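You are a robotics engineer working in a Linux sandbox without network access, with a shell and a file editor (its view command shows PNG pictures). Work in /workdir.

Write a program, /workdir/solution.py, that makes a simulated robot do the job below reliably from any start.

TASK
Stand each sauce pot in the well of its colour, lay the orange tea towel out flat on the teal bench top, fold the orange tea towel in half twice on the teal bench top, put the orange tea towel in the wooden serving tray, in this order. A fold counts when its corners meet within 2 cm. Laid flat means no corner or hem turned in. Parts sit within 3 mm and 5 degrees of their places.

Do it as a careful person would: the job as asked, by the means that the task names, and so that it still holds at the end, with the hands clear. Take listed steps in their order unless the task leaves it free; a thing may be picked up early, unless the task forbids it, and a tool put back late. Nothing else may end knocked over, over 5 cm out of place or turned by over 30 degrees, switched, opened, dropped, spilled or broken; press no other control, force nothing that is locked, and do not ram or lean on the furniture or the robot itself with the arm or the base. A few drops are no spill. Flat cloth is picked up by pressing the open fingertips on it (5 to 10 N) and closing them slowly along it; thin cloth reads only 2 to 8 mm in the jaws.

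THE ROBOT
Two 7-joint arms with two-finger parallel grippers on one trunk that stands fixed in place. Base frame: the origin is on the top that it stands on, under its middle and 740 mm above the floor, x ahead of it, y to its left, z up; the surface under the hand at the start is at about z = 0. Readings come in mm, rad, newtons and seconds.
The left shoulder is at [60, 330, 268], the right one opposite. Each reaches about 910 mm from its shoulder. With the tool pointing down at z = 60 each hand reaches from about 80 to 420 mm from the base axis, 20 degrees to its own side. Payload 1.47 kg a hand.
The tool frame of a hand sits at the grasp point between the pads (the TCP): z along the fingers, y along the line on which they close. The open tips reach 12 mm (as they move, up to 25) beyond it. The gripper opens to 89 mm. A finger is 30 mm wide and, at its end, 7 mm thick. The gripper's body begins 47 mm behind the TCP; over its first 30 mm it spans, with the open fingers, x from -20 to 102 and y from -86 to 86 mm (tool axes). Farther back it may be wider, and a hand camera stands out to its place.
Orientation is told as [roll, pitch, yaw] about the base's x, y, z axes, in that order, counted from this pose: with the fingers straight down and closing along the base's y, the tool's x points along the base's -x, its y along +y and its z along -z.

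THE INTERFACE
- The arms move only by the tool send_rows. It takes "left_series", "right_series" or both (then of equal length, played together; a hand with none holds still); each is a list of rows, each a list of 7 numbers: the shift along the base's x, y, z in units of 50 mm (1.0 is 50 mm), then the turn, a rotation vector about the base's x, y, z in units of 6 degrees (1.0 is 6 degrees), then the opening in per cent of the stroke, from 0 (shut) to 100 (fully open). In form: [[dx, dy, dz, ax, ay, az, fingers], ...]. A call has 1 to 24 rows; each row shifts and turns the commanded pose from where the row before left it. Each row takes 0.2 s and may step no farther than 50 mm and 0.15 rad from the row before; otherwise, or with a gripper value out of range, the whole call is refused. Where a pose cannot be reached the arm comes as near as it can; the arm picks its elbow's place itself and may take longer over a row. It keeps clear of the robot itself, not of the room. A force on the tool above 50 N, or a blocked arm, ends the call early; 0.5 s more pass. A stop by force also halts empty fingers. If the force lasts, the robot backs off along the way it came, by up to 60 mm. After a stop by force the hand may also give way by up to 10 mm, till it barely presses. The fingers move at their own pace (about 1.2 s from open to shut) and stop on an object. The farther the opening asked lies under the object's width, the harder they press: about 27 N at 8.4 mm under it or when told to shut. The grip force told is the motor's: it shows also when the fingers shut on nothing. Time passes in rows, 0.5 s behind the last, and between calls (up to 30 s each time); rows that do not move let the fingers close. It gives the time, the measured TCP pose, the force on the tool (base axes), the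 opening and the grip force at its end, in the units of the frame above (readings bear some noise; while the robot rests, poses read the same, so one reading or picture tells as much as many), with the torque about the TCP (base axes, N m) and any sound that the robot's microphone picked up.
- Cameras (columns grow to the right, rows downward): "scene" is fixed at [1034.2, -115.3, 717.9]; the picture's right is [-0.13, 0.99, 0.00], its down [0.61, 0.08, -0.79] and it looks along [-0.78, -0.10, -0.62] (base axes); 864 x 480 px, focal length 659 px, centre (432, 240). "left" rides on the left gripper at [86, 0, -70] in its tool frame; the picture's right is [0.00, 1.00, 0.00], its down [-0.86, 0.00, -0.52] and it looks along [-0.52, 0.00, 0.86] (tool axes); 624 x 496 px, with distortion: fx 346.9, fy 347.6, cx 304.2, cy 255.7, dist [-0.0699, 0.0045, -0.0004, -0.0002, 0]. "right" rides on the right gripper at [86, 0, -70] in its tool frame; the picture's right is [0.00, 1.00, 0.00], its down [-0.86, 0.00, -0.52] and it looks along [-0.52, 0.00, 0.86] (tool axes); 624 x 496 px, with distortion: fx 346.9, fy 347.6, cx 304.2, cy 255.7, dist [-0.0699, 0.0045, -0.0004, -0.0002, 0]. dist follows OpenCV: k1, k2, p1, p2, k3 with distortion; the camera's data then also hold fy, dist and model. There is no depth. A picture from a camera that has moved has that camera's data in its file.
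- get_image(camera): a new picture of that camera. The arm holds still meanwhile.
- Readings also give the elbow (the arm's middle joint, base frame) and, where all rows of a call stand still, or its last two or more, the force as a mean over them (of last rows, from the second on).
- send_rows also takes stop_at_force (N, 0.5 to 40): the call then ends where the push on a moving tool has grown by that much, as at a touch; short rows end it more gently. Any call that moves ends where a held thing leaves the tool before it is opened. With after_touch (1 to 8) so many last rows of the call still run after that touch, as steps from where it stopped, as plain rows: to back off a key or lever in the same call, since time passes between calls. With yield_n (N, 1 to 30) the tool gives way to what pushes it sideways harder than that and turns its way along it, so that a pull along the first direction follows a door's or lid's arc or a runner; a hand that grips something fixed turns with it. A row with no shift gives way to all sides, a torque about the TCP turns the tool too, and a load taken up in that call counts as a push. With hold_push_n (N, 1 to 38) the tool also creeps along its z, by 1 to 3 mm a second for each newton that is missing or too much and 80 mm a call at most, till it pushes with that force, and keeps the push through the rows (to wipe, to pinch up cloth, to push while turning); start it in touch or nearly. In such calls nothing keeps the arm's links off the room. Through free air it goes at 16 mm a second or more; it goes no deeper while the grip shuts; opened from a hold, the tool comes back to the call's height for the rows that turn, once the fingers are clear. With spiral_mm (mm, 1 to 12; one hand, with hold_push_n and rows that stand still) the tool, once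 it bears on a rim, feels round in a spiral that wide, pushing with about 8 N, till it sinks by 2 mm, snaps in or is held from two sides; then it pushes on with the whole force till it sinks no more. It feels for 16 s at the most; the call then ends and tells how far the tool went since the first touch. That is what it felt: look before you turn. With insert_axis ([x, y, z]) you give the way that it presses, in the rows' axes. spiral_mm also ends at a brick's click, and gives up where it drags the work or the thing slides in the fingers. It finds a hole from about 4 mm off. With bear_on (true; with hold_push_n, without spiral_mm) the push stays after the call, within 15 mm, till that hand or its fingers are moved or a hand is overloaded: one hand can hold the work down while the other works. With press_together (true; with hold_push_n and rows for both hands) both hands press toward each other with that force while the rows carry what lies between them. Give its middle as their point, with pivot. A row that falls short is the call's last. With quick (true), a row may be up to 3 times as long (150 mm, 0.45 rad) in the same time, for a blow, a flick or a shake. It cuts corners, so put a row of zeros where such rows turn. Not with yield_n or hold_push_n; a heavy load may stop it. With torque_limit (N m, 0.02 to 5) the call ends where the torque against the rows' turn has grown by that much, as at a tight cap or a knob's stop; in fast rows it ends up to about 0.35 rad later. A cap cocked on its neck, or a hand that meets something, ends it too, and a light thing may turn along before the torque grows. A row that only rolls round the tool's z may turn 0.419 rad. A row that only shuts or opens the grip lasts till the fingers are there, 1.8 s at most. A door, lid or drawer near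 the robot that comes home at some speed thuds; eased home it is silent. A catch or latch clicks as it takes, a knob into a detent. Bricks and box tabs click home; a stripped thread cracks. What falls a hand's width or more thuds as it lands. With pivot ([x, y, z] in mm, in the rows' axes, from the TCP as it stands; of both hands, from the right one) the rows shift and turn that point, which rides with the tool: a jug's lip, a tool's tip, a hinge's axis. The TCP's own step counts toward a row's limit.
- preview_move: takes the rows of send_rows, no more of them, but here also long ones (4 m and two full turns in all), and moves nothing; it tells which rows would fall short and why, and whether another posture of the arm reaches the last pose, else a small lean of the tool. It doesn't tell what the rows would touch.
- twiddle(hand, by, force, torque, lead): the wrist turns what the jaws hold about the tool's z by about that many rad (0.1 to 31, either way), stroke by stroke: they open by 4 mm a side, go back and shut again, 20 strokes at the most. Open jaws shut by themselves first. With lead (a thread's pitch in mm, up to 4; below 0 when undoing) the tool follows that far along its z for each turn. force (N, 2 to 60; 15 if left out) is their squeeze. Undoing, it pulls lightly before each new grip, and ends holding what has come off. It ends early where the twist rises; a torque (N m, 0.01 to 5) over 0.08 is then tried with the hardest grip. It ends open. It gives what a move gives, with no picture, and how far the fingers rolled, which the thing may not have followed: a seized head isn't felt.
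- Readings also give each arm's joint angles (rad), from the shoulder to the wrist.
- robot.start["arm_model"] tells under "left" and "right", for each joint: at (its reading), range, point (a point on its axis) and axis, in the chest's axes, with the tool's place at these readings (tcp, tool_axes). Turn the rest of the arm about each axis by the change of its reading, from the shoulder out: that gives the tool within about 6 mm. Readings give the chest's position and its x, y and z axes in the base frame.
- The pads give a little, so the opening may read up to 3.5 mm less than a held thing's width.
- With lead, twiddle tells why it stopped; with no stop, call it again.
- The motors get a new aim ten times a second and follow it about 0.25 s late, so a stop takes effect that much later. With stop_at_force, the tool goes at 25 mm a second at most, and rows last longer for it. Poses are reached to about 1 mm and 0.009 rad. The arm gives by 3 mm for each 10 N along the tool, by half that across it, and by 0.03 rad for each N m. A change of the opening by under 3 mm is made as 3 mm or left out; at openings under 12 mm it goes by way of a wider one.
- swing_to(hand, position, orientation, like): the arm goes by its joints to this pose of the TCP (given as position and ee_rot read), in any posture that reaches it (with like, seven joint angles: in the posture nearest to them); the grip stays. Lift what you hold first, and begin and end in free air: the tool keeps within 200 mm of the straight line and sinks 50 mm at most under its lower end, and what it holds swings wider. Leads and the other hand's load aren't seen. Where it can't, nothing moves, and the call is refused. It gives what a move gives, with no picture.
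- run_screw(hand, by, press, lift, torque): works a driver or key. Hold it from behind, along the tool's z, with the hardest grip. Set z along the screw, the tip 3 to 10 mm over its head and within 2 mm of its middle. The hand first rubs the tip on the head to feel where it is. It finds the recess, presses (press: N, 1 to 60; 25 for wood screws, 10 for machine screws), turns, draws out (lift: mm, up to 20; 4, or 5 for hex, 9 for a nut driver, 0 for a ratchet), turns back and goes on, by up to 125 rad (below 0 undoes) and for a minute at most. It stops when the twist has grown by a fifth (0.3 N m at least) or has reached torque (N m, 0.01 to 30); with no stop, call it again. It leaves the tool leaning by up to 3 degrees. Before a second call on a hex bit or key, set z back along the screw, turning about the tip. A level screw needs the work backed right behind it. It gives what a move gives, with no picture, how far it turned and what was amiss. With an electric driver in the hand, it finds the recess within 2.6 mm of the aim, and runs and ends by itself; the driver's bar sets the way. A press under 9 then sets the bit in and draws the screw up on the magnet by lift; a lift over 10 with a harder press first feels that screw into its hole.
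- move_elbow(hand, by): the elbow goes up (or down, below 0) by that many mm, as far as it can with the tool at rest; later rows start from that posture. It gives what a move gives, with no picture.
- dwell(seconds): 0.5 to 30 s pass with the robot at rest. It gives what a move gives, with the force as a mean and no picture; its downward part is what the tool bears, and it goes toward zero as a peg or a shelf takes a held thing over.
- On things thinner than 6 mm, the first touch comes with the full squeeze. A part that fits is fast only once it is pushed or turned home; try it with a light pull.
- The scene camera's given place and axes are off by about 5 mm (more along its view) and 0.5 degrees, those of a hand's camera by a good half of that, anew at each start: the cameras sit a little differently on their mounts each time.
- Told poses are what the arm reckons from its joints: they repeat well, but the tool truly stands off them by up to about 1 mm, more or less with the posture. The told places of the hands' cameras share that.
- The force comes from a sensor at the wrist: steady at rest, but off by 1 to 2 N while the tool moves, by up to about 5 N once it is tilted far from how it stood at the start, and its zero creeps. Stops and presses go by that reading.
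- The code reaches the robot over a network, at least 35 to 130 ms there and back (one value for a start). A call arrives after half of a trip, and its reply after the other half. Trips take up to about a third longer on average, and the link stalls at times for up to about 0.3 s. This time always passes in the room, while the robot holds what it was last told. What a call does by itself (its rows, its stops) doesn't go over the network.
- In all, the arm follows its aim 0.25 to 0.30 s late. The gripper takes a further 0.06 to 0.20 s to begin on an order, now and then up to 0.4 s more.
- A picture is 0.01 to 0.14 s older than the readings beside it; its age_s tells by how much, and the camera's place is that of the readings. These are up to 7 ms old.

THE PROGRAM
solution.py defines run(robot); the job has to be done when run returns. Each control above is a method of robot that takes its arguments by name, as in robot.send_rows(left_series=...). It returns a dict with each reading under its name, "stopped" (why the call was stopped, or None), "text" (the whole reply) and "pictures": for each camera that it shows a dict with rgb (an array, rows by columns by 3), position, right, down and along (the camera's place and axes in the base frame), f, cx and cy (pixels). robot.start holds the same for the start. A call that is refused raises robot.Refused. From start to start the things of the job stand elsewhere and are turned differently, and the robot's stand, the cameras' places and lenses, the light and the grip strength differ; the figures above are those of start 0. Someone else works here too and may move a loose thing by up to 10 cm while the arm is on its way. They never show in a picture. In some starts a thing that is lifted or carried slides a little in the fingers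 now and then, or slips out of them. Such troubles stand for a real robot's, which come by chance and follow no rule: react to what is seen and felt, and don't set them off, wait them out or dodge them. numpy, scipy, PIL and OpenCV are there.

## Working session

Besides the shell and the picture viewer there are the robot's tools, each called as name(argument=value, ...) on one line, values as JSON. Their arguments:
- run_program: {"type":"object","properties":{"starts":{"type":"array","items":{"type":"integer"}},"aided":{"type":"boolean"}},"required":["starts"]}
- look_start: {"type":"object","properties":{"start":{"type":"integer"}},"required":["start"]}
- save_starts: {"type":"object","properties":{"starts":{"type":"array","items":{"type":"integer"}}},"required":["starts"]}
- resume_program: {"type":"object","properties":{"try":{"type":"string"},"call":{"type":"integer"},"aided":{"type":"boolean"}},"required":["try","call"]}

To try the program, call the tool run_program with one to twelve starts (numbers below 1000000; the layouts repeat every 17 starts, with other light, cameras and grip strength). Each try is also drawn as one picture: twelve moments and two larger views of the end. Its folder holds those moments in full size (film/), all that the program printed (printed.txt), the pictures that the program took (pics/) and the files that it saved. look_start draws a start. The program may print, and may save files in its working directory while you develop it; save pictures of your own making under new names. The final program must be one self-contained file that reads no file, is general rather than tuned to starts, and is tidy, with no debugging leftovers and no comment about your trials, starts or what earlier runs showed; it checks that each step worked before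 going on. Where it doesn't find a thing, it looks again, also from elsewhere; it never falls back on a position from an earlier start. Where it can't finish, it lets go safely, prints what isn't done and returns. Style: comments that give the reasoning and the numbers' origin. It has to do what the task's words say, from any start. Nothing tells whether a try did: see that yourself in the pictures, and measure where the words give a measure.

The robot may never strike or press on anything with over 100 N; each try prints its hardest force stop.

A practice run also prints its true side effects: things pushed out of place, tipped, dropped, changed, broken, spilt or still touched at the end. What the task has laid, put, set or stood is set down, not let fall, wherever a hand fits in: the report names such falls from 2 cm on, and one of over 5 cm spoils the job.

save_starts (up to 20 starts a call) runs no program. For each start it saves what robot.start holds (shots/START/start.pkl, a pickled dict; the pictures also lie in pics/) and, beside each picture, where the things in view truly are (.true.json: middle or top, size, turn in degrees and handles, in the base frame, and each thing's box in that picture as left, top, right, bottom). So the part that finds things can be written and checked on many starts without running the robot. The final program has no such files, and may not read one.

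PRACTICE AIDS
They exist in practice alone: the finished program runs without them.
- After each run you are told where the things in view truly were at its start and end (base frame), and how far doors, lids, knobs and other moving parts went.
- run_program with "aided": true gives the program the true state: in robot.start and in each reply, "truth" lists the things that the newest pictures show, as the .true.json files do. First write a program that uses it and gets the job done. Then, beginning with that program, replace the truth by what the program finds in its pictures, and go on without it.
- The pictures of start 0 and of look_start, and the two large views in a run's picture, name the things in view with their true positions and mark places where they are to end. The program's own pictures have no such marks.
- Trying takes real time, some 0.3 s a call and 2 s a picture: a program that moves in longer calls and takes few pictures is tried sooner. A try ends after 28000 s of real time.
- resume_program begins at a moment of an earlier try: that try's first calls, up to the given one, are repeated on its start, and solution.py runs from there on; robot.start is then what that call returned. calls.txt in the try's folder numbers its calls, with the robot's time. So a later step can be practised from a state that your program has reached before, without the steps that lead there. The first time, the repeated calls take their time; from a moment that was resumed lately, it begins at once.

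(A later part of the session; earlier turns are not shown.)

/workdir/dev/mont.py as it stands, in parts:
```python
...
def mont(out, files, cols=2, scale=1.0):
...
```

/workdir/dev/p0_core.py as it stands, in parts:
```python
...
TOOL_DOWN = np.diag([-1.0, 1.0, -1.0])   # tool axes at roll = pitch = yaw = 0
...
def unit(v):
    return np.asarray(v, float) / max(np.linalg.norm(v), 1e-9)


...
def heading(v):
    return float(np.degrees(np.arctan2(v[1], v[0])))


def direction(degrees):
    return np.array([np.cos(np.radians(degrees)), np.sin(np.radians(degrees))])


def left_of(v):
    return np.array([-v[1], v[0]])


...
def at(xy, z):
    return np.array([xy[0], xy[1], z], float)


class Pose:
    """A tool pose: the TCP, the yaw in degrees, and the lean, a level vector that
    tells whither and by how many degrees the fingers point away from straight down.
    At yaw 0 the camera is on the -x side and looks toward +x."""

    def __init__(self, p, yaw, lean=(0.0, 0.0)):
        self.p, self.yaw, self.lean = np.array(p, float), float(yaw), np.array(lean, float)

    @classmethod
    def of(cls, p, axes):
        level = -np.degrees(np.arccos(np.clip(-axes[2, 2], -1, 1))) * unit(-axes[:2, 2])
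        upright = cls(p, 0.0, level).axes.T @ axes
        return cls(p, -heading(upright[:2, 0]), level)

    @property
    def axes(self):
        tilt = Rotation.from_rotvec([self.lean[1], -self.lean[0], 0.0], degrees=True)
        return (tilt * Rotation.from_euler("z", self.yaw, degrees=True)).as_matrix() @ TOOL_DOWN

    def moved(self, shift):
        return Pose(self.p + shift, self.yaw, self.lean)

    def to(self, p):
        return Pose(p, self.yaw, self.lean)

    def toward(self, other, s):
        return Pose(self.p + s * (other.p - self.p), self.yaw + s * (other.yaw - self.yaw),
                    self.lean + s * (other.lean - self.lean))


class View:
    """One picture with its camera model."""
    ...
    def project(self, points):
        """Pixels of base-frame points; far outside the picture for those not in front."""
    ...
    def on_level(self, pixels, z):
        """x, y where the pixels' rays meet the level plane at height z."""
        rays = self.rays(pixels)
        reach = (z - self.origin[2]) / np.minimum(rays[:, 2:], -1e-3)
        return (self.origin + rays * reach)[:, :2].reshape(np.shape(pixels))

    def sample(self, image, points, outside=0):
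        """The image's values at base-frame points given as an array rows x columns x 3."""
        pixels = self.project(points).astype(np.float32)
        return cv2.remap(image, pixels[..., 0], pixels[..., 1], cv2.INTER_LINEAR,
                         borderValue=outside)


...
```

run_program(starts=[0,1,2,3,4,5,8,9,10,11,13,14], aided=true)

```text
start 0: the program ran to its end; ended at 29 s after 19 calls; force stops 0; side effects: none; picture: runs/004_start0/film.png
truly, at the start (base frame, mm): wooden serving tray middle [315.0, 2.0, 16.0], turned 147.0 degrees; chilli sauce pot middle [140.0, -229.0, 30.0], turned 8.0 degrees; garlic sauce pot middle [127.0, -590.0, 30.0], turned -80.0 degrees; mint sauce pot middle [235.0, -384.0, 30.0], turned 55.0 degrees; mango sauce pot middle [4.0, -208.0, 30.0], turned 60.0 degrees; orange tea towel middle [434.0, -449.0, 29.0], its own corners [[491.0, -539.0, 7.0], [401.0, -488.0, 1.0], [467.0, -402.0, 1.0], [462.0, -511.0, 45.0]], 15% lying open; teal bench top top [200.0, -100.0, 0.0], turned 90.0 degrees; serving tray top [332.0, 28.0, 6.0], turned 147.0 degrees
truly, at the end (base frame, mm): wooden serving tray middle [315.0, 2.0, 16.0], turned 147.0 degrees; chilli sauce pot middle [140.0, -229.0, 30.0], turned 8.0 degrees; garlic sauce pot middle [127.0, -590.0, 30.0], turned -80.0 degrees; mint sauce pot middle [235.0, -384.0, 30.0], turned 55.0 degrees; mango sauce pot middle [4.0, -208.0, 30.0], turned 60.0 degrees; orange tea towel middle [434.0, -449.0, 29.0], its own corners [[491.0, -539.0, 7.0], [401.0, -488.0, 1.0], [467.0, -402.0, 1.0], [462.0, -511.0, 45.0]], 15% lying open; teal bench top top [200.0, -100.0, 0.0], turned 90.0 degrees; serving tray top [332.0, 28.0, 6.0], turned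 147.0 degrees

start 1: the program ran to its end; ended at 30 s after 21 calls; force stops 0; side effects: none; picture: runs/004_start1/film.png
truly, at the start (base frame, mm): wooden serving tray middle [299.0, 352.0, 16.0], turned -164.0 degrees; chilli sauce pot middle [142.0, -191.0, 30.0], turned -109.0 degrees; garlic sauce pot middle [49.0, 97.0, 30.0], turned -7.0 degrees; mint sauce pot middle [134.0, 53.0, 30.0], turned 180.0 degrees; mango sauce pot middle [367.0, 42.0, 30.0], turned 150.0 degrees; orange tea towel middle [406.0, -228.0, 25.0], its own corners [[474.0, -292.0, 16.0], [384.0, -271.0, 1.0], [428.0, -193.0, 27.0], [475.0, -288.0, 44.0]], 19% lying open; teal bench top top [200.0, 100.0, 0.0], turned 90.0 degrees; serving tray top [290.0, 381.0, 6.0], turned -164.0 degrees
truly, at the end (base frame, mm): wooden serving tray middle [299.0, 352.0, 16.0], turned -164.0 degrees; chilli sauce pot middle [142.0, -191.0, 30.0], turned -109.0 degrees; garlic sauce pot middle [49.0, 97.0, 30.0], turned -7.0 degrees; mint sauce pot middle [134.0, 53.0, 30.0], turned 180.0 degrees; mango sauce pot middle [367.0, 42.0, 30.0], turned 150.0 degrees; orange tea towel middle [406.0, -228.0, 25.0], its own corners [[474.0, -292.0, 16.0], [384.0, -271.0, 1.0], [428.0, -193.0, 27.0], [475.0, -288.0, 44.0]], 19% lying open; teal bench top top [200.0, 100.0, 0.0], turned 90.0 degrees; serving tray top [290.0, 381.0, 6.0], turned -164.0 degrees

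start 2: the program ran to its end; ended at 32 s after 19 calls; force stops 0; side effects: none; picture: runs/004_start2/film.png
truly, at the start (base frame, mm): wooden serving tray middle [335.0, 169.0, 16.0], turned -131.0 degrees; chilli sauce pot middle [10.0, -235.0, 30.0], turned -164.0 degrees; garlic sauce pot middle [175.0, -246.0, 30.0], turned 37.0 degrees; mint sauce pot middle [38.0, -81.0, 30.0], turned -168.0 degrees; mango sauce pot middle [275.0, -89.0, 30.0], turned 121.0 degrees; orange tea towel middle [449.0, -344.0, 28.0], its own corners [[487.0, -450.0, 6.0], [397.0, -357.0, 1.0], [527.0, -293.0, 8.0], [471.0, -416.0, 34.0]], 17% lying open; teal bench top top [200.0, 0.0, 0.0], turned 90.0 degrees; serving tray top [311.0, 189.0, 6.0], turned -131.0 degrees
truly, at the end (base frame, mm): wooden serving tray middle [335.0, 169.0, 16.0], turned -131.0 degrees; chilli sauce pot middle [10.0, -235.0, 30.0], turned -164.0 degrees; garlic sauce pot middle [175.0, -246.0, 30.0], turned 37.0 degrees; mint sauce pot middle [38.0, -81.0, 30.0], turned -168.0 degrees; mango sauce pot middle [275.0, -89.0, 30.0], turned 121.0 degrees; orange tea towel middle [449.0, -344.0, 28.0], its own corners [[487.0, -450.0, 6.0], [397.0, -357.0, 1.0], [527.0, -293.0, 8.0], [471.0, -416.0, 34.0]], 17% lying open; teal bench top top [200.0, 0.0, 0.0], turned 90.0 degrees; serving tray top [311.0, 189.0, 6.0], turned -131.0 degrees

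start 3: the program ran to its end; ended at 30 s after 21 calls; force stops 0; side effects: none; picture: runs/004_start3/film.png
truly, at the start (base frame, mm): wooden serving tray middle [296.0, 346.0, 16.0], turned -173.0 degrees; chilli sauce pot middle [114.0, -611.0, 30.0], turned -29.0 degrees; garlic sauce pot middle [187.0, -378.0, 30.0], turned -73.0 degrees; mint sauce pot middle [166.0, -239.0, 30.0], turned 95.0 degrees; mango sauce pot middle [197.0, -84.0, 30.0], turned -78.0 degrees; orange tea towel middle [377.0, -481.0, 22.0], its own corners [[418.0, -584.0, 15.0], [346.0, -497.0, 1.0], [434.0, -456.0, 19.0], [328.0, -570.0, 38.0]], 25% lying open; teal bench top top [200.0, -100.0, 0.0], turned 90.0 degrees; serving tray top [293.0, 377.0, 6.0], turned -173.0 degrees
truly, at the end (base frame, mm): wooden serving tray middle [296.0, 346.0, 16.0], turned -173.0 degrees; chilli sauce pot middle [114.0, -611.0, 30.0], turned -29.0 degrees; garlic sauce pot middle [187.0, -378.0, 30.0], turned -73.0 degrees; mint sauce pot middle [166.0, -239.0, 30.0], turned 95.0 degrees; mango sauce pot middle [197.0, -84.0, 30.0], turned -78.0 degrees; orange tea towel middle [377.0, -481.0, 22.0], its own corners [[418.0, -584.0, 15.0], [346.0, -497.0, 1.0], [434.0, -456.0, 19.0], [328.0, -570.0, 38.0]], 25% lying open; teal bench top top [200.0, -100.0, 0.0], turned 90.0 degrees; serving tray top [293.0, 377.0, 6.0], turned -173.0 degrees

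start 4: the program ran to its end; ended at 27 s after 21 calls; force stops 0; side effects: none; picture: runs/004_start4/film.png
truly, at the start (base frame, mm): wooden serving tray middle [328.0, 26.0, 16.0], turned -29.0 degrees; chilli sauce pot middle [254.0, -401.0, 30.0], turned 113.0 degrees; garlic sauce pot middle [193.0, -552.0, 30.0], turned 173.0 degrees; mint sauce pot middle [58.0, -199.0, 30.0], turned -154.0 degrees; mango sauce pot middle [130.0, -652.0, 30.0], turned -167.0 degrees; orange tea towel middle [409.0, -433.0, 31.0], its own corners [[481.0, -505.0, 12.0], [385.0, -460.0, 1.0], [430.0, -402.0, 3.0], [465.0, -504.0, 30.0]], 14% lying open; teal bench top top [200.0, -100.0, 0.0], turned 90.0 degrees; serving tray top [313.0, -1.0, 6.0], turned -29.0 degrees
truly, at the end (base frame, mm): wooden serving tray middle [328.0, 26.0, 16.0], turned -29.0 degrees; chilli sauce pot middle [254.0, -401.0, 30.0], turned 113.0 degrees; garlic sauce pot middle [193.0, -552.0, 30.0], turned 173.0 degrees; mint sauce pot middle [58.0, -199.0, 30.0], turned -154.0 degrees; mango sauce pot middle [130.0, -652.0, 30.0], turned -167.0 degrees; orange tea towel middle [409.0, -433.0, 31.0], its own corners [[481.0, -505.0, 12.0], [385.0, -460.0, 1.0], [430.0, -402.0, 3.0], [465.0, -504.0, 30.0]], 14% lying open; teal bench top top [200.0, -100.0, 0.0], turned 90.0 degrees; serving tray top [313.0, -1.0, 6.0], turned -29.0 degrees

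start 5: the program ran to its end; ended at 30 s after 21 calls; force stops 0; side effects: none; picture: runs/004_start5/film.png
truly, at the start (base frame, mm): wooden serving tray middle [296.0, 358.0, 16.0], turned 176.0 degrees; chilli sauce pot middle [202.0, -255.0, 30.0], turned 144.0 degrees; garlic sauce pot middle [148.0, -28.0, 30.0], turned -109.0 degrees; mint sauce pot middle [46.0, -230.0, 30.0], turned -71.0 degrees; mango sauce pot middle [179.0, 141.0, 30.0], turned 63.0 degrees; orange tea towel middle [385.0, -144.0, 23.0], its own corners [[450.0, -245.0, 23.0], [361.0, -162.0, 1.0], [464.0, -102.0, 23.0], [346.0, -229.0, 13.0]], 26% lying open; serving tray top [298.0, 389.0, 6.0], turned 176.0 degrees
truly, at the end (base frame, mm): wooden serving tray middle [296.0, 358.0, 16.0], turned 176.0 degrees; chilli sauce pot middle [202.0, -255.0, 30.0], turned 144.0 degrees; garlic sauce pot middle [148.0, -28.0, 30.0], turned -109.0 degrees; mint sauce pot middle [46.0, -230.0, 30.0], turned -71.0 degrees; mango sauce pot middle [179.0, 141.0, 30.0], turned 63.0 degrees; orange tea towel middle [385.0, -144.0, 23.0], its own corners [[450.0, -245.0, 23.0], [361.0, -162.0, 1.0], [464.0, -102.0, 23.0], [346.0, -229.0, 13.0]], 26% lying open; teal bench top top [150.0, 150.0, 0.0], turned 90.0 degrees; serving tray top [298.0, 389.0, 6.0], turned 176.0 degrees

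start 8: the program ran to its end; ended at 34 s after 23 calls; force stops 0; side effects: none; picture: runs/004_start8/film.png
truly, at the start (base frame, mm): wooden serving tray middle [260.0, 279.0, 16.0], turned -18.0 degrees; chilli sauce pot middle [164.0, -584.0, 30.0], turned 167.0 degrees; garlic sauce pot middle [301.0, -301.0, 30.0], turned 48.0 degrees; mint sauce pot middle [110.0, -31.0, 30.0], turned 45.0 degrees; mango sauce pot middle [155.0, -272.0, 30.0], turned -136.0 degrees; orange tea towel middle [415.0, -438.0, 26.0], its own corners [[493.0, -500.0, 11.0], [402.0, -470.0, 1.0], [469.0, -375.0, 16.0], [439.0, -513.0, 62.0]], 23% lying open; teal bench top top [200.0, -100.0, 0.0], turned 90.0 degrees; serving tray top [251.0, 249.0, 6.0], turned -18.0 degrees
truly, at the end (base frame, mm): wooden serving tray middle [260.0, 279.0, 16.0], turned -18.0 degrees; chilli sauce pot middle [164.0, -584.0, 30.0], turned 167.0 degrees; garlic sauce pot middle [301.0, -301.0, 30.0], turned 48.0 degrees; mint sauce pot middle [110.0, -31.0, 30.0], turned 45.0 degrees; mango sauce pot middle [155.0, -272.0, 30.0], turned -136.0 degrees; orange tea towel middle [415.0, -438.0, 26.0], its own corners [[493.0, -500.0, 11.0], [402.0, -470.0, 1.0], [469.0, -375.0, 16.0], [439.0, -513.0, 62.0]], 23% lying open; teal bench top top [200.0, -100.0, 0.0], turned 90.0 degrees; serving tray top [251.0, 249.0, 6.0], turned -18.0 degrees

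start 9: the program ran to its end; ended at 37 s after 25 calls; force stops 0; side effects: none; picture: runs/004_start9/film.png
truly, at the start (base frame, mm): wooden serving tray middle [327.0, 374.0, 16.0], turned -133.0 degrees; chilli sauce pot middle [179.0, -20.0, 30.0], turned 134.0 degrees; garlic sauce pot middle [218.0, 66.0, 30.0], turned -47.0 degrees; mint sauce pot middle [400.0, 53.0, 30.0], turned -94.0 degrees; mango sauce pot middle [313.0, -27.0, 30.0], turned 93.0 degrees; orange tea towel middle [452.0, -210.0, 26.0], its own corners [[527.0, -298.0, 25.0], [425.0, -216.0, 1.0], [506.0, -192.0, 28.0], [456.0, -290.0, 51.0]], 21% lying open; teal bench top top [200.0, 100.0, 0.0], turned 90.0 degrees; serving tray top [305.0, 395.0, 6.0], turned -133.0 degrees
truly, at the end (base frame, mm): wooden serving tray middle [327.0, 374.0, 16.0], turned -133.0 degrees; chilli sauce pot middle [179.0, -20.0, 30.0], turned 134.0 degrees; garlic sauce pot middle [218.0, 66.0, 30.0], turned -47.0 degrees; mint sauce pot middle [400.0, 53.0, 30.0], turned -94.0 degrees; mango sauce pot middle [313.0, -27.0, 30.0], turned 93.0 degrees; orange tea towel middle [452.0, -210.0, 26.0], its own corners [[527.0, -298.0, 25.0], [425.0, -216.0, 1.0], [506.0, -192.0, 28.0], [456.0, -290.0, 51.0]], 21% lying open; teal bench top top [200.0, 100.0, 0.0], turned 90.0 degrees; serving tray top [305.0, 395.0, 6.0], turned -133.0 degrees

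start 10: the program ran to its end; ended at 30 s after 23 calls; force stops 0; side effects: none; picture: runs/004_start10/film.png
truly, at the start (base frame, mm): wooden serving tray middle [291.0, 193.0, 16.0], turned -101.0 degrees; chilli sauce pot middle [262.0, -492.0, 30.0], turned 128.0 degrees; garlic sauce pot middle [182.0, -270.0, 30.0], turned 98.0 degrees; mint sauce pot middle [138.0, -538.0, 30.0], turned -80.0 degrees; mango sauce pot middle [158.0, -603.0, 30.0], turned -84.0 degrees; orange tea towel middle [426.0, -374.0, 24.0], its own corners [[474.0, -462.0, 24.0], [406.0, -396.0, 1.0], [475.0, -349.0, 36.0], [371.0, -450.0, 2.0]], 26% lying open; teal bench top top [200.0, -100.0, 0.0], turned 90.0 degrees; serving tray top [260.0, 199.0, 6.0], turned -101.0 degrees
truly, at the end (base frame, mm): wooden serving tray middle [291.0, 193.0, 16.0], turned -101.0 degrees; chilli sauce pot middle [262.0, -492.0, 30.0], turned 128.0 degrees; garlic sauce pot middle [182.0, -270.0, 30.0], turned 98.0 degrees; mint sauce pot middle [138.0, -538.0, 30.0], turned -80.0 degrees; mango sauce pot middle [158.0, -603.0, 30.0], turned -84.0 degrees; orange tea towel middle [426.0, -374.0, 24.0], its own corners [[474.0, -462.0, 24.0], [406.0, -396.0, 1.0], [475.0, -349.0, 36.0], [371.0, -450.0, 2.0]], 26% lying open; teal bench top top [200.0, -100.0, 0.0], turned 90.0 degrees; serving tray top [260.0, 199.0, 6.0], turned -101.0 degrees

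start 11: the program ran to its end; ended at 26 s after 25 calls; force stops 0; side effects: none; picture: runs/004_start11/film.png
truly, at the start (base frame, mm): wooden serving tray middle [256.0, 500.0, 16.0], turned 86.0 degrees; chilli sauce pot middle [216.0, -24.0, 30.0], turned -127.0 degrees; garlic sauce pot middle [143.0, -2.0, 30.0], turned -38.0 degrees; mint sauce pot middle [141.0, 155.0, 30.0], turned -158.0 degrees; mango sauce pot middle [257.0, 293.0, 30.0], turned 77.0 degrees; orange tea towel middle [380.0, -130.0, 28.0], its own corners [[404.0, -228.0, 6.0], [342.0, -149.0, 1.0], [441.0, -108.0, 12.0], [377.0, -206.0, 42.0]], 17% lying open; teal bench top top [200.0, 150.0, 0.0], turned 90.0 degrees; serving tray top [286.0, 497.0, 6.0], turned 86.0 degrees
truly, at the end (base frame, mm): wooden serving tray middle [256.0, 500.0, 16.0], turned 86.0 degrees; chilli sauce pot middle [216.0, -24.0, 30.0], turned -127.0 degrees; garlic sauce pot middle [143.0, -2.0, 30.0], turned -38.0 degrees; mint sauce pot middle [141.0, 155.0, 30.0], turned -158.0 degrees; mango sauce pot middle [257.0, 293.0, 30.0], turned 77.0 degrees; orange tea towel middle [380.0, -130.0, 28.0], its own corners [[404.0, -228.0, 6.0], [342.0, -149.0, 1.0], [441.0, -108.0, 12.0], [377.0, -206.0, 42.0]], 17% lying open; teal bench top top [200.0, 150.0, 0.0], turned 90.0 degrees; serving tray top [286.0, 497.0, 6.0], turned 86.0 degrees

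start 13: the program ran to its end; ended at 28 s after 21 calls; force stops 0; side effects: none; picture: runs/004_start13/film.png
truly, at the start (base frame, mm): wooden serving tray middle [167.0, 76.0, 16.0], turned 179.0 degrees; chilli sauce pot middle [100.0, -636.0, 30.0], turned -94.0 degrees; garlic sauce pot middle [234.0, -717.0, 30.0], turned 145.0 degrees; mint sauce pot middle [179.0, -446.0, 30.0], turned -157.0 degrees; mango sauce pot middle [172.0, -303.0, 30.0], turned 83.0 degrees; orange tea towel middle [373.0, -614.0, 25.0], its own corners [[446.0, -718.0, 19.0], [351.0, -634.0, 1.0], [419.0, -594.0, 19.0], [328.0, -699.0, 1.0]], 23% lying open; teal bench top top [150.0, -250.0, 0.0], turned 90.0 degrees; serving tray top [167.0, 107.0, 6.0], turned 179.0 degrees
truly, at the end (base frame, mm): wooden serving tray middle [167.0, 76.0, 16.0], turned 179.0 degrees; chilli sauce pot middle [100.0, -636.0, 30.0], turned -94.0 degrees; garlic sauce pot middle [234.0, -717.0, 30.0], turned 145.0 degrees; mint sauce pot middle [179.0, -446.0, 30.0], turned -157.0 degrees; mango sauce pot middle [172.0, -303.0, 30.0], turned 83.0 degrees; orange tea towel middle [373.0, -614.0, 25.0], its own corners [[446.0, -718.0, 19.0], [351.0, -634.0, 1.0], [419.0, -594.0, 19.0], [328.0, -699.0, 1.0]], 23% lying open; teal bench top top [150.0, -250.0, 0.0], turned 90.0 degrees; serving tray top [167.0, 107.0, 6.0], turned 179.0 degrees

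start 14: the program ran to its end; ended at 28 s after 21 calls; force stops 0; side effects: none; picture: runs/004_start14/film.png
truly, at the start (base frame, mm): wooden serving tray middle [302.0, 86.0, 16.0], turned 26.0 degrees; chilli sauce pot middle [233.0, -545.0, 30.0], turned 144.0 degrees; garlic sauce pot middle [345.0, -194.0, 30.0], turned 59.0 degrees; mint sauce pot middle [164.0, -204.0, 30.0], turned -68.0 degrees; mango sauce pot middle [50.0, -577.0, 30.0], turned -78.0 degrees; orange tea towel middle [402.0, -409.0, 29.0], its own corners [[407.0, -517.0, 7.0], [357.0, -402.0, 1.0], [450.0, -405.0, 11.0], [381.0, -490.0, 38.0]], 16% lying open; teal bench top top [200.0, -100.0, 0.0], turned 90.0 degrees; serving tray top [316.0, 59.0, 6.0], turned 26.0 degrees
truly, at the end (base frame, mm): wooden serving tray middle [302.0, 86.0, 16.0], turned 26.0 degrees; chilli sauce pot middle [233.0, -545.0, 30.0], turned 144.0 degrees; garlic sauce pot middle [345.0, -194.0, 30.0], turned 59.0 degrees; mint sauce pot middle [164.0, -204.0, 30.0], turned -68.0 degrees; mango sauce pot middle [50.0, -577.0, 30.0], turned -78.0 degrees; orange tea towel middle [402.0, -409.0, 29.0], its own corners [[407.0, -517.0, 7.0], [357.0, -402.0, 1.0], [450.0, -405.0, 11.0], [381.0, -490.0, 38.0]], 16% lying open; teal bench top top [200.0, -100.0, 0.0], turned 90.0 degrees; serving tray top [316.0, 59.0, 6.0], turned 26.0 degrees
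```

```bash
ls /workdir/runs/004_start0
```

```text
calls.txt
data.pkl
film
film.png
pics
printed.txt
solution.py
```

```bash
cd /workdir; cat > dev/c1.py <<'EOF'
import pickle, glob, sys
exec(open('dev/p0_core.py').read())
from collections import defaultdict
S=defaultdict(list)
for f in sorted(glob.glob('runs/004_*/data.pkl')):
    D=pickle.load(open(f,'rb')); T=D['truth']
    for tag,p in D['pics'].items():
        v=View(p); hsv=cv2.cvtColor(cv2.GaussianBlur(v.rgb,(3,3),0).astype(np.float32)/255,cv2.COLOR_RGB2HSV)
        if tag=='S': continue
        pts={n:at(T[n+' sauce pot']['centre'],60) for n in ('chilli','garlic','mint','mango')}
        pts['wood']=at(T['serving tray']['top'],6)
        for n,q in pts.items():
            u=v.project(q).astype(int)
            if 5<u[0]<619 and 5<u[1]<310: S[n].append(hsv[u[1],u[0]])
        m=(hsv[...,0]>140)&(hsv[...,0]<220)&(hsv[...,1]>0.12)&(hsv[...,2]>0.2)
        S['teal'].append(np.median(hsv[m],axis=0))
        S['teal_lo'].append(np.percentile(hsv[m],3,axis=0));S['teal_hi'].append(np.percentile(hsv[m],97,axis=0))
        S['finger'].append(hsv[400,140])
np.set_printoptions(precision=2,suppress=True)
for n,s in S.items():
    s=np.array(s); s[:,0]=np.where(s[:,0]>300,s[:,0]-360,s[:,0]); print(n,len(s),np.percentile(s,[3,50,97],axis=0).T.round(2).tolist())
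# ortho view of wells
ims=[]
for f in sorted(glob.glob('runs/004_*/data.pkl'))[:3]:
    D=pickle.load(open(f,'rb')); T=D['truth']['wooden serving tray']
    c=np.array(T['centre'][:2]); ex=direction(T['yaw']); ey=left_of(ex)
    X,Y=np.meshgrid(np.arange(-110,110,.36),np.arange(165,75,-.36))
    P=c+X[...,None]*ex+Y[...,None]*ey
    for tag in ('W-80','W0','W80'):
        v=View(D['pics'][tag]); im=v.sample(v.rgb,np.dstack([P,np.full(X.shape,22.)]))[:,:,::-1].copy()
        for x in range(-100,101,20): cv2.line(im,(int((x+110)/.36),0),(int((x+110)/.36),12),(0,0,0))
        for y in range(80,161,10): cv2.line(im,(0,int((165-y)/.36)),(12,int((165-y)/.36)),(0,0,0))
        ims.append(im)
sys.path.insert(0,'dev'); from mont import mont
mont('v/a.png',ims,3)
EOF
python3 dev/c1.py | sed -E 's/([0-9]\.[0-9][0-9])[0-9]+/\1/g'
```

```text
wood 54 [[29.13, 31.67, 35.15], [0.37, 0.43, 0.49], [0.53, 0.65, 0.77]]
teal 124 [[163.25, 180.0, 188.73], [0.24, 0.32, 0.38], [0.38, 0.51, 0.66]]
teal_lo 124 [[155.62, 175.0, 186.04], [0.19, 0.25, 0.3], [0.27, 0.35, 0.46]]
teal_hi 124 [[166.34, 181.58, 190.18], [0.27, 0.35, 0.41], [0.42, 0.57, 0.72]]
finger 124 [[29.15, 102.5, 195.0], [0.03, 0.07, 0.19], [0.14, 0.21, 0.28]]
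mint 8 [[99.44, 106.47, 109.76], [0.37, 0.41, 0.43], [0.44, 0.53, 0.71]]
chilli 17 [[3.19, 4.97, 6.47], [0.54, 0.62, 0.7], [0.63, 0.79, 0.95]]
garlic 17 [[26.57, 40.0, 180.0], [0.02, 0.06, 0.13], [0.67, 0.87, 1.0]]
mango 28 [[40.6, 43.14, 51.43], [0.51, 0.64, 0.73], [0.65, 0.94, 1.0]]
```

View /workdir/v/a.png

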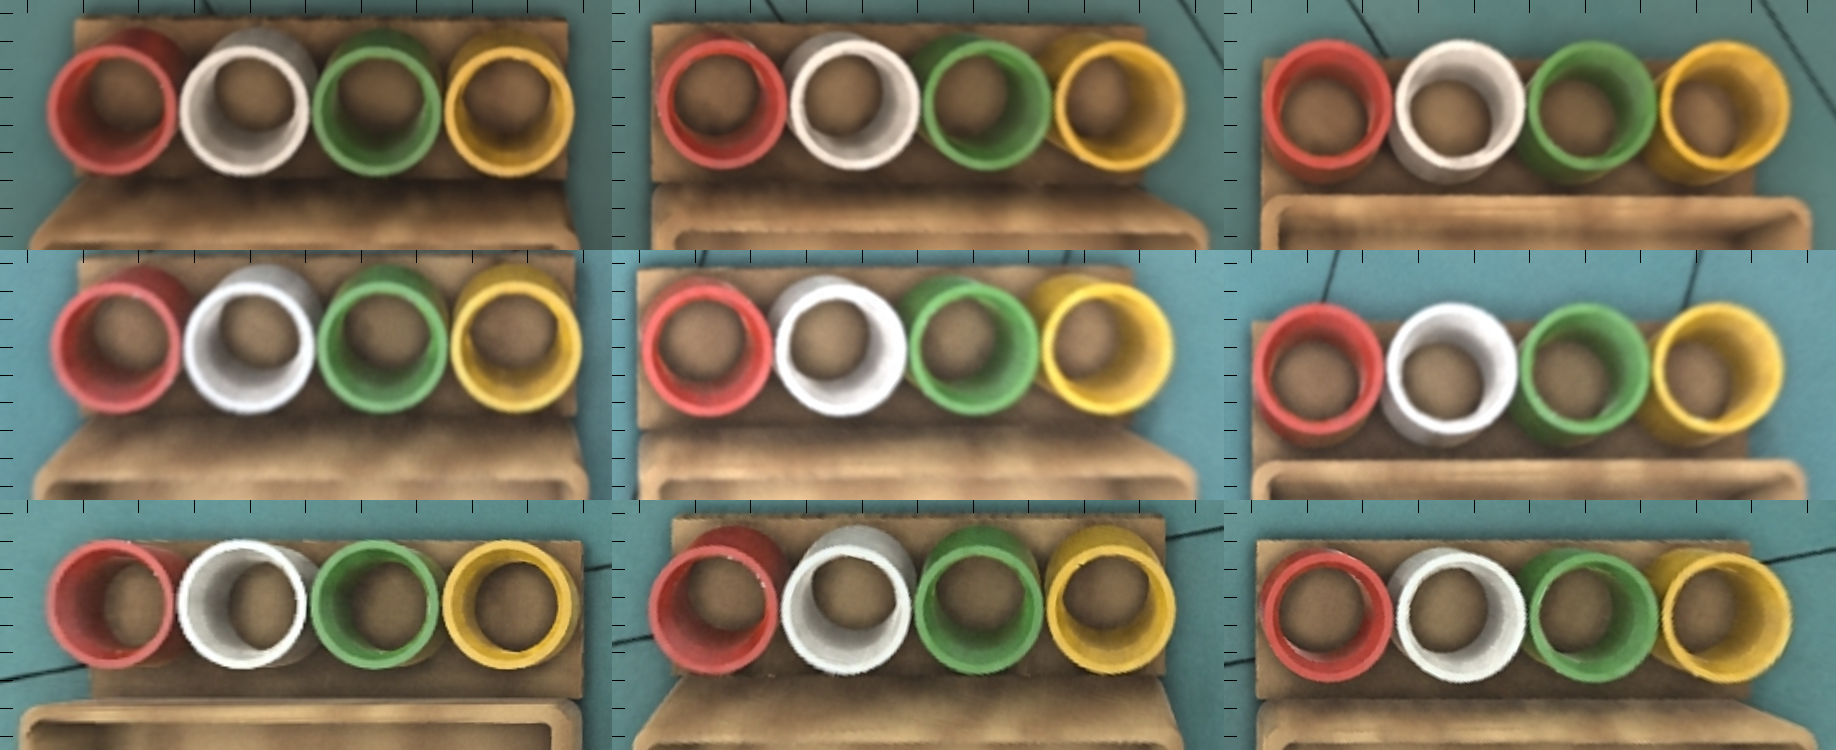

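```bash
cd /workdir; python3 - <<'EOF'
s=open('dev/p0_core.py').read()
a=s.index('class Pose:'); b=s.index('    def moved(self')
s=s[:a]+'''class Pose:
    """A tool pose: the TCP, the yaw and the lean, in degrees. The camera sits on the
    side opposite to direction(yaw) and looks that way. The lean tells how far the
    fingers point away from straight down: toward direction(yaw), and to its left."""

    def __init__(self, p, yaw, lean=(0.0, 0.0)):
        self.p, self.yaw, self.lean = np.array(p, float), float(yaw), np.array(lean, float)

    @classmethod
    def leaning(cls, p, yaw, level):
        """The same, with the lean given as a vector in the base's x and y."""
        return cls(p, yaw, (np.dot(level, direction(yaw)), np.dot(level, direction(yaw + 90))))

    @classmethod
    def of(cls, p, axes):
        level = np.degrees(np.arccos(np.clip(-axes[2, 2], -1, 1))) * unit(axes[:2, 2])
        upright = (cls(p, 0.0, level).axes @ TOOL_DOWN).T @ axes
        return cls.leaning(p, heading(-upright[:2, 0]), level)

    @property
    def axes(self):
        tilt = Rotation.from_rotvec([self.lean[1], -self.lean[0], 0.0], degrees=True)
        return (Rotation.from_euler("z", self.yaw, degrees=True) * tilt).as_matrix() @ TOOL_DOWN

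'''+s[b:]
open('dev/p0_core.py','w').write(s)
EOF
cat > dev/c2.py <<'EOF'
import pickle, glob, sys
exec(open('dev/p0_core.py').read())
np.set_printoptions(precision=2,suppress=True,linewidth=200)
p=Pose([1,2,3],130,(20,-30)); q=Pose.of(p.p,p.axes); print(q.yaw,q.lean, Pose([0,0,0],90,(30,0)).axes[:,2])
ang=np.linspace(0,360,48,endpoint=False); C=direction(ang).T
def ringscore(v,V,cs,z,R=21,w=3.5):
    P=cs[:,None,:]
    f=lambda r:v.sample(V,np.dstack([P+r*C,np.full((len(cs),len(C)),z)]))
    m=f(R); return np.minimum(m-f(R-w),m-f(R+w)).clip(-.03,.12).mean(1)
def best(fun,c,span):
    for st in (span/6,span/24,span/96):
        g=np.arange(-6,7)*st; cs=c+np.dstack(np.meshgrid(g,g)).reshape(-1,2); s=fun(cs); c=cs[s.argmax()]
    return c,s.max()
def potscore(v,I,cs,R):
    d=cs-v.origin[:2]; d/=np.linalg.norm(d,axis=1,keepdims=True); n=np.c_[-d[:,1],d[:,0]]
    A=np.r_[np.linspace(-90,90,19),[90]*4,[-90]*4]; Z=np.r_[[60]*19,[20,30,40,50]*2]
    o=np.cos(np.radians(A))[None,:,None]*d[:,None]+np.sin(np.radians(A))[None,:,None]*n[:,None]
    f=lambda r:v.sample(I,np.dstack([cs[:,None]+r*o,np.tile(Z,(len(cs),1))]))
    return np.linalg.norm(f(R-.8)-f(R+.8),axis=2).mean(1)
for f in sorted(glob.glob('runs/004_*/data.pkl')):
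    D=pickle.load(open(f,'rb')); T=D['truth']['wooden serving tray']
    c=np.array(T['centre'][:2]); ex=direction(T['yaw']); ey=left_of(ex)
    W=np.array([c+ey*122+ex*x for x in (-72,-24,24,72)])
    obs=[]
    for tag in ('W-80','W0','W80'):
        v=View(D['pics'][tag]); V=cv2.GaussianBlur(v.rgb.max(2).astype(np.float32)/255,(0,0),.7)
        for k,w in enumerate(W):
            cc,s=best(lambda cs:ringscore(v,V,cs,22.),w,9)
            obs.append((tag,k,v.project(at(cc,22)),s))
    def res(x):
        vs={t:View(D['pics'][t],x[:6]) for t in ('W-80','W0','W80')}
        e=direction(x[8]); 
        r=[(vs[t].on_level(u,x[9])-(x[6:8]+e*(k-1.5)*x[10]))/.3 for t,k,u,s in obs]
        return np.r_[np.ravel(r),x[:3]/3,x[3:6]/.3]
    o=optimize.least_squares(res,np.r_[np.zeros(6),W.mean(0),T['yaw'],22,48],loss='soft_l1'); x=o.x
    rel=x[6:8]-c
    print(f[5:16],'mount',x[:6],'rel %.1f %.1f yaw %.1f z %.1f pitch %.2f'%(rel@ex,rel@ey,x[8]-T['yaw'],x[9],x[10]),'rms %.2f'%(np.std(o.fun[:-6])*.3),'min s %.3f'%min(o_[3] for o_ in obs))
    for n in ('chilli','garlic','mint','mango'):
        if 'P'+n in D['pics']:
            v=View(D['pics']['P'+n]); I=cv2.GaussianBlur(v.rgb.astype(np.float32)/255,(0,0),.7); t=np.array(D['truth'][n+' sauce pot']['centre'][:2])
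            r=[best(lambda cs:potscore(v,I,cs,R),t,8) for R in (16.5,17,17.5,18)]
            print('     ',n,r[2][0]-t,np.array([q[1] for q in r]))
EOF
python3 dev/c2.py
```

```text
130.0 [ 20. -30.] [ 0.    0.5  -0.87]
004_start0/ mount [-1.8   1.83  0.7   0.15  0.08  0.06] rel -0.0 126.3 yaw -0.5 z 23.7 pitch 47.33 rms 0.51 min s 0.099
      garlic [ 0.83 -2.42] [0.39 0.45 0.47 0.44]
004_start1/ mount [-1.6   2.63  1.29 -0.53  0.13  0.12] rel 0.0 125.5 yaw -0.3 z 21.9 pitch 48.35 rms 0.58 min s 0.106
      mint [-10.5 -10.5] [0. 0. 0. 0.]
      mango [-2.08 -0.08] [0.36 0.39 0.37 0.3 ]
004_start10 mount [ 1.93  1.6   0.76 -0.07  0.17  0.03] rel 0.5 125.0 yaw 0.0 z 25.3 pitch 47.18 rms 0.58 min s 0.111
      chilli [ 1.75 -5.  ] [0.26 0.28 0.27 0.23]
      mint [-0.58 -5.83] [0.12 0.12 0.12 0.11]
      mango [-1. -5.] [0.43 0.47 0.46 0.41]
004_start11 mount [ 0.65  0.52  0.28 -0.03  0.   -0.01] rel 2.2 123.1 yaw -0.2 z 22.0 pitch 47.89 rms 0.35 min s 0.098
      chilli [ 9.42 -7.92] [0.03 0.03 0.03 0.03]
      garlic [5.83 5.08] [0.06 0.04 0.03 0.03]
      mint [-10.5 -10.5] [0. 0. 0. 0.]
      mango [-10.5 -10.5] [0. 0. 0. 0.]
004_start13 mount [-1.82  1.85  1.48 -0.14 -0.33 -1.19] rel -2.9 120.4 yaw 0.6 z 28.7 pitch 46.41 rms 0.18 min s 0.000
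      chilli [ 4.5  -2.33] [0.2  0.2  0.18 0.16]
      garlic [ 4.83 -1.42] [0.51 0.56 0.51 0.42]
004_start14 mount [-0.96  0.77  0.5  -0.16  0.09  0.08] rel 0.5 124.8 yaw 0.4 z 27.0 pitch 47.40 rms 0.31 min s 0.091
      chilli [-1.25 -2.  ] [0.21 0.23 0.23 0.2 ]
      garlic [ 1.92 -0.92] [0.52 0.6  0.59 0.49]
004_start2/ mount [2.27 0.75 0.41 0.15 0.25 0.05] rel -0.9 123.9 yaw 0.2 z 20.3 pitch 49.06 rms 0.29 min s 0.095
      mango [0.33 3.17] [0.36 0.41 0.39 0.33]
004_start3/ mount [ 0.36  0.48  0.44 -0.33  0.03  0.02] rel -0.3 125.0 yaw -0.4 z 23.0 pitch 49.01 rms 0.22 min s 0.106
      chilli [ 1.67 -2.08] [0.2  0.22 0.21 0.18]
      mango [-10.5 -10.5] [0. 0. 0. 0.]
004_start4/ mount [ 5.51  1.31  0.48 -0.25 -0.14 -0.21] rel 0.6 125.0 yaw -0.3 z 23.1 pitch 48.25 rms 0.58 min s 0.104
      garlic [0.33 0.33] [0.39 0.47 0.5  0.45]
      mango [-0.25 -0.92] [0.29 0.32 0.33 0.3 ]
004_start5/ mount [ 1.17  0.83  0.62 -0.45 -0.17 -0.15] rel -0.8 125.2 yaw -0.2 z 26.3 pitch 47.86 rms 0.31 min s 0.109
      garlic [0.83 4.17] [0.45 0.49 0.44 0.36]
      mango [1.42 3.5 ] [0.33 0.34 0.32 0.27]
004_start8/ mount [-0.8   0.45  0.   -0.34 -0.03  0.02] rel 1.5 124.5 yaw -0.5 z 21.2 pitch 49.18 rms 0.20 min s 0.100
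      chilli [ 3.75 -4.67] [0.23 0.24 0.23 0.21]
      garlic [ 1.17 -3.75] [0.36 0.39 0.39 0.35]
      mint [5.75 9.5 ] [0.01 0.01 0.01 0.01]
004_start9/ mount [-0.29  0.87  0.9  -0.45 -0.04 -0.02] rel 1.3 126.1 yaw -0.7 z 28.0 pitch 47.47 rms 0.39 min s 0.107
      chilli [-8.42 -7.58] [0.03 0.03 0.03 0.03]
      garlic [-10.5 -10.5] [0. 0. 0. 0.]
      mint [ 0.5 -1. ] [0.07 0.07 0.08 0.08]
      mango [ 0.5  -1.75] [0.21 0.24 0.27 0.25]
```

```bash
cd /workdir; cat > dev/c3.py <<'EOF'
import pickle, glob, sys
exec(open('dev/p0_core.py').read())
from collections import defaultdict
np.set_printoptions(precision=2,suppress=True,linewidth=200)
for mode in (0,1,2):
  S=defaultdict(list)
  for f in sorted(glob.glob('runs/004_*/data.pkl')):
    D=pickle.load(open(f,'rb')); T=D['truth']
    for tag,p in D['pics'].items():
        if tag=='S': continue
        v=View(p); rgb=cv2.GaussianBlur(v.rgb,(3,3),0).astype(np.float32)/255; hsv=cv2.cvtColor(rgb,cv2.COLOR_RGB2HSV)
        m=(hsv[...,0]>140)&(hsv[...,0]<220)&(hsv[...,1]>0.12)&(hsv[...,2]>0.25)
        t=np.median(rgb[m],axis=0)
        g=[np.ones(3),np.array([.345,.51,.51])/t, .51/t[1]*np.array([1,1,t[1]/t[2]])][mode]
        hsv=cv2.cvtColor((rgb*g).astype(np.float32),cv2.COLOR_RGB2HSV)
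        pts={n:at(T[n+' sauce pot']['centre'],60) for n in ('chilli','garlic','mint','mango')}
        pts['wood']=at(T['serving tray']['top'],6)
        for n,q in pts.items():
            u=v.project(q).astype(int)
            if 5<u[0]<619 and 5<u[1]<310: S[n].append(hsv[u[1],u[0]])
        u=v.project(at(T['orange tea towel']['centre'],40)).astype(int)
        if 30<u[0]<590 and 30<u[1]<290:
            q=hsv[u[1]-18:u[1]+18,u[0]-25:u[0]+25].reshape(-1,3); q=q[(q[:,0]<80)]
            S['towel_hi'].append(np.median(q[q[:,1]>np.percentile(q[:,1],60)],axis=0)); S['towel_lo'].append(np.median(q[q[:,1]<np.percentile(q[:,1],15)],axis=0))
  print('mode',mode)
  for n,s in sorted(S.items()):
    s=np.array(s,float); s[:,0]=np.where(s[:,0]>300,s[:,0]-360,s[:,0]); print('  ',n,len(s),np.percentile(s,[1,50,99],axis=0).T.round(2).tolist())
EOF
python3 dev/c3.py
```

```text
mode 0
   chilli 17 [[3.17, 4.97, 6.49], [0.54, 0.62, 0.72], [0.62, 0.79, 0.95]]
   garlic 17 [[26.0, 40.0, 180.0], [0.02, 0.06, 0.13], [0.65, 0.87, 1.0]]
   mango 28 [[40.39, 43.14, 52.92], [0.49, 0.64, 0.73], [0.64, 0.94, 1.0]]
   mint 8 [[98.94, 106.47, 109.92], [0.36, 0.41, 0.43], [0.43, 0.53, 0.72]]
   towel_hi 42 [[20.43, 22.59, 24.66], [0.56, 0.63, 0.71], [0.4, 0.72, 0.99]]
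   towel_lo 42 [[19.98, 24.23, 31.48], [0.18, 0.29, 0.36], [0.55, 0.83, 1.0]]
   wood 54 [[28.54, 31.67, 35.29], [0.37, 0.43, 0.5], [0.52, 0.65, 0.78]]
mode 1
   chilli 17 [[3.89, 5.12, 5.96], [0.53, 0.6, 0.68], [0.69, 0.75, 0.78]]
   garlic 17 [[46.1, 61.2, 106.15], [0.04, 0.05, 0.06], [0.88, 0.94, 0.97]]
   mango 28 [[42.63, 44.27, 56.92], [0.49, 0.64, 0.72], [0.75, 0.86, 0.94]]
   mint 8 [[106.18, 108.78, 111.0], [0.36, 0.41, 0.43], [0.59, 0.63, 0.66]]
   towel_hi 42 [[21.18, 23.79, 27.95], [0.57, 0.62, 0.66], [0.52, 0.73, 0.79]]
   towel_lo 42 [[23.92, 26.93, 39.28], [0.18, 0.26, 0.3], [0.64, 0.78, 0.85]]
   wood 54 [[30.88, 32.82, 34.8], [0.41, 0.43, 0.45], [0.59, 0.64, 0.67]]
mode 2
   chilli 17 [[3.68, 4.89, 5.56], [0.54, 0.62, 0.7], [0.74, 0.78, 0.82]]
   garlic 17 [[22.1, 40.0, 108.53], [0.04, 0.06, 0.1], [0.92, 0.95, 1.0]]
   mango 28 [[40.29, 43.27, 53.27], [0.52, 0.65, 0.73], [0.8, 0.89, 0.97]]
   mint 8 [[101.28, 106.67, 109.92], [0.36, 0.41, 0.43], [0.59, 0.63, 0.66]]
   towel_hi 42 [[20.09, 22.1, 25.4], [0.58, 0.63, 0.69], [0.52, 0.74, 0.88]]
   towel_lo 42 [[19.86, 24.13, 31.55], [0.22, 0.27, 0.32], [0.63, 0.81, 0.91]]
   wood 54 [[27.92, 32.03, 37.05], [0.4, 0.44, 0.48], [0.58, 0.65, 0.71]]
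```

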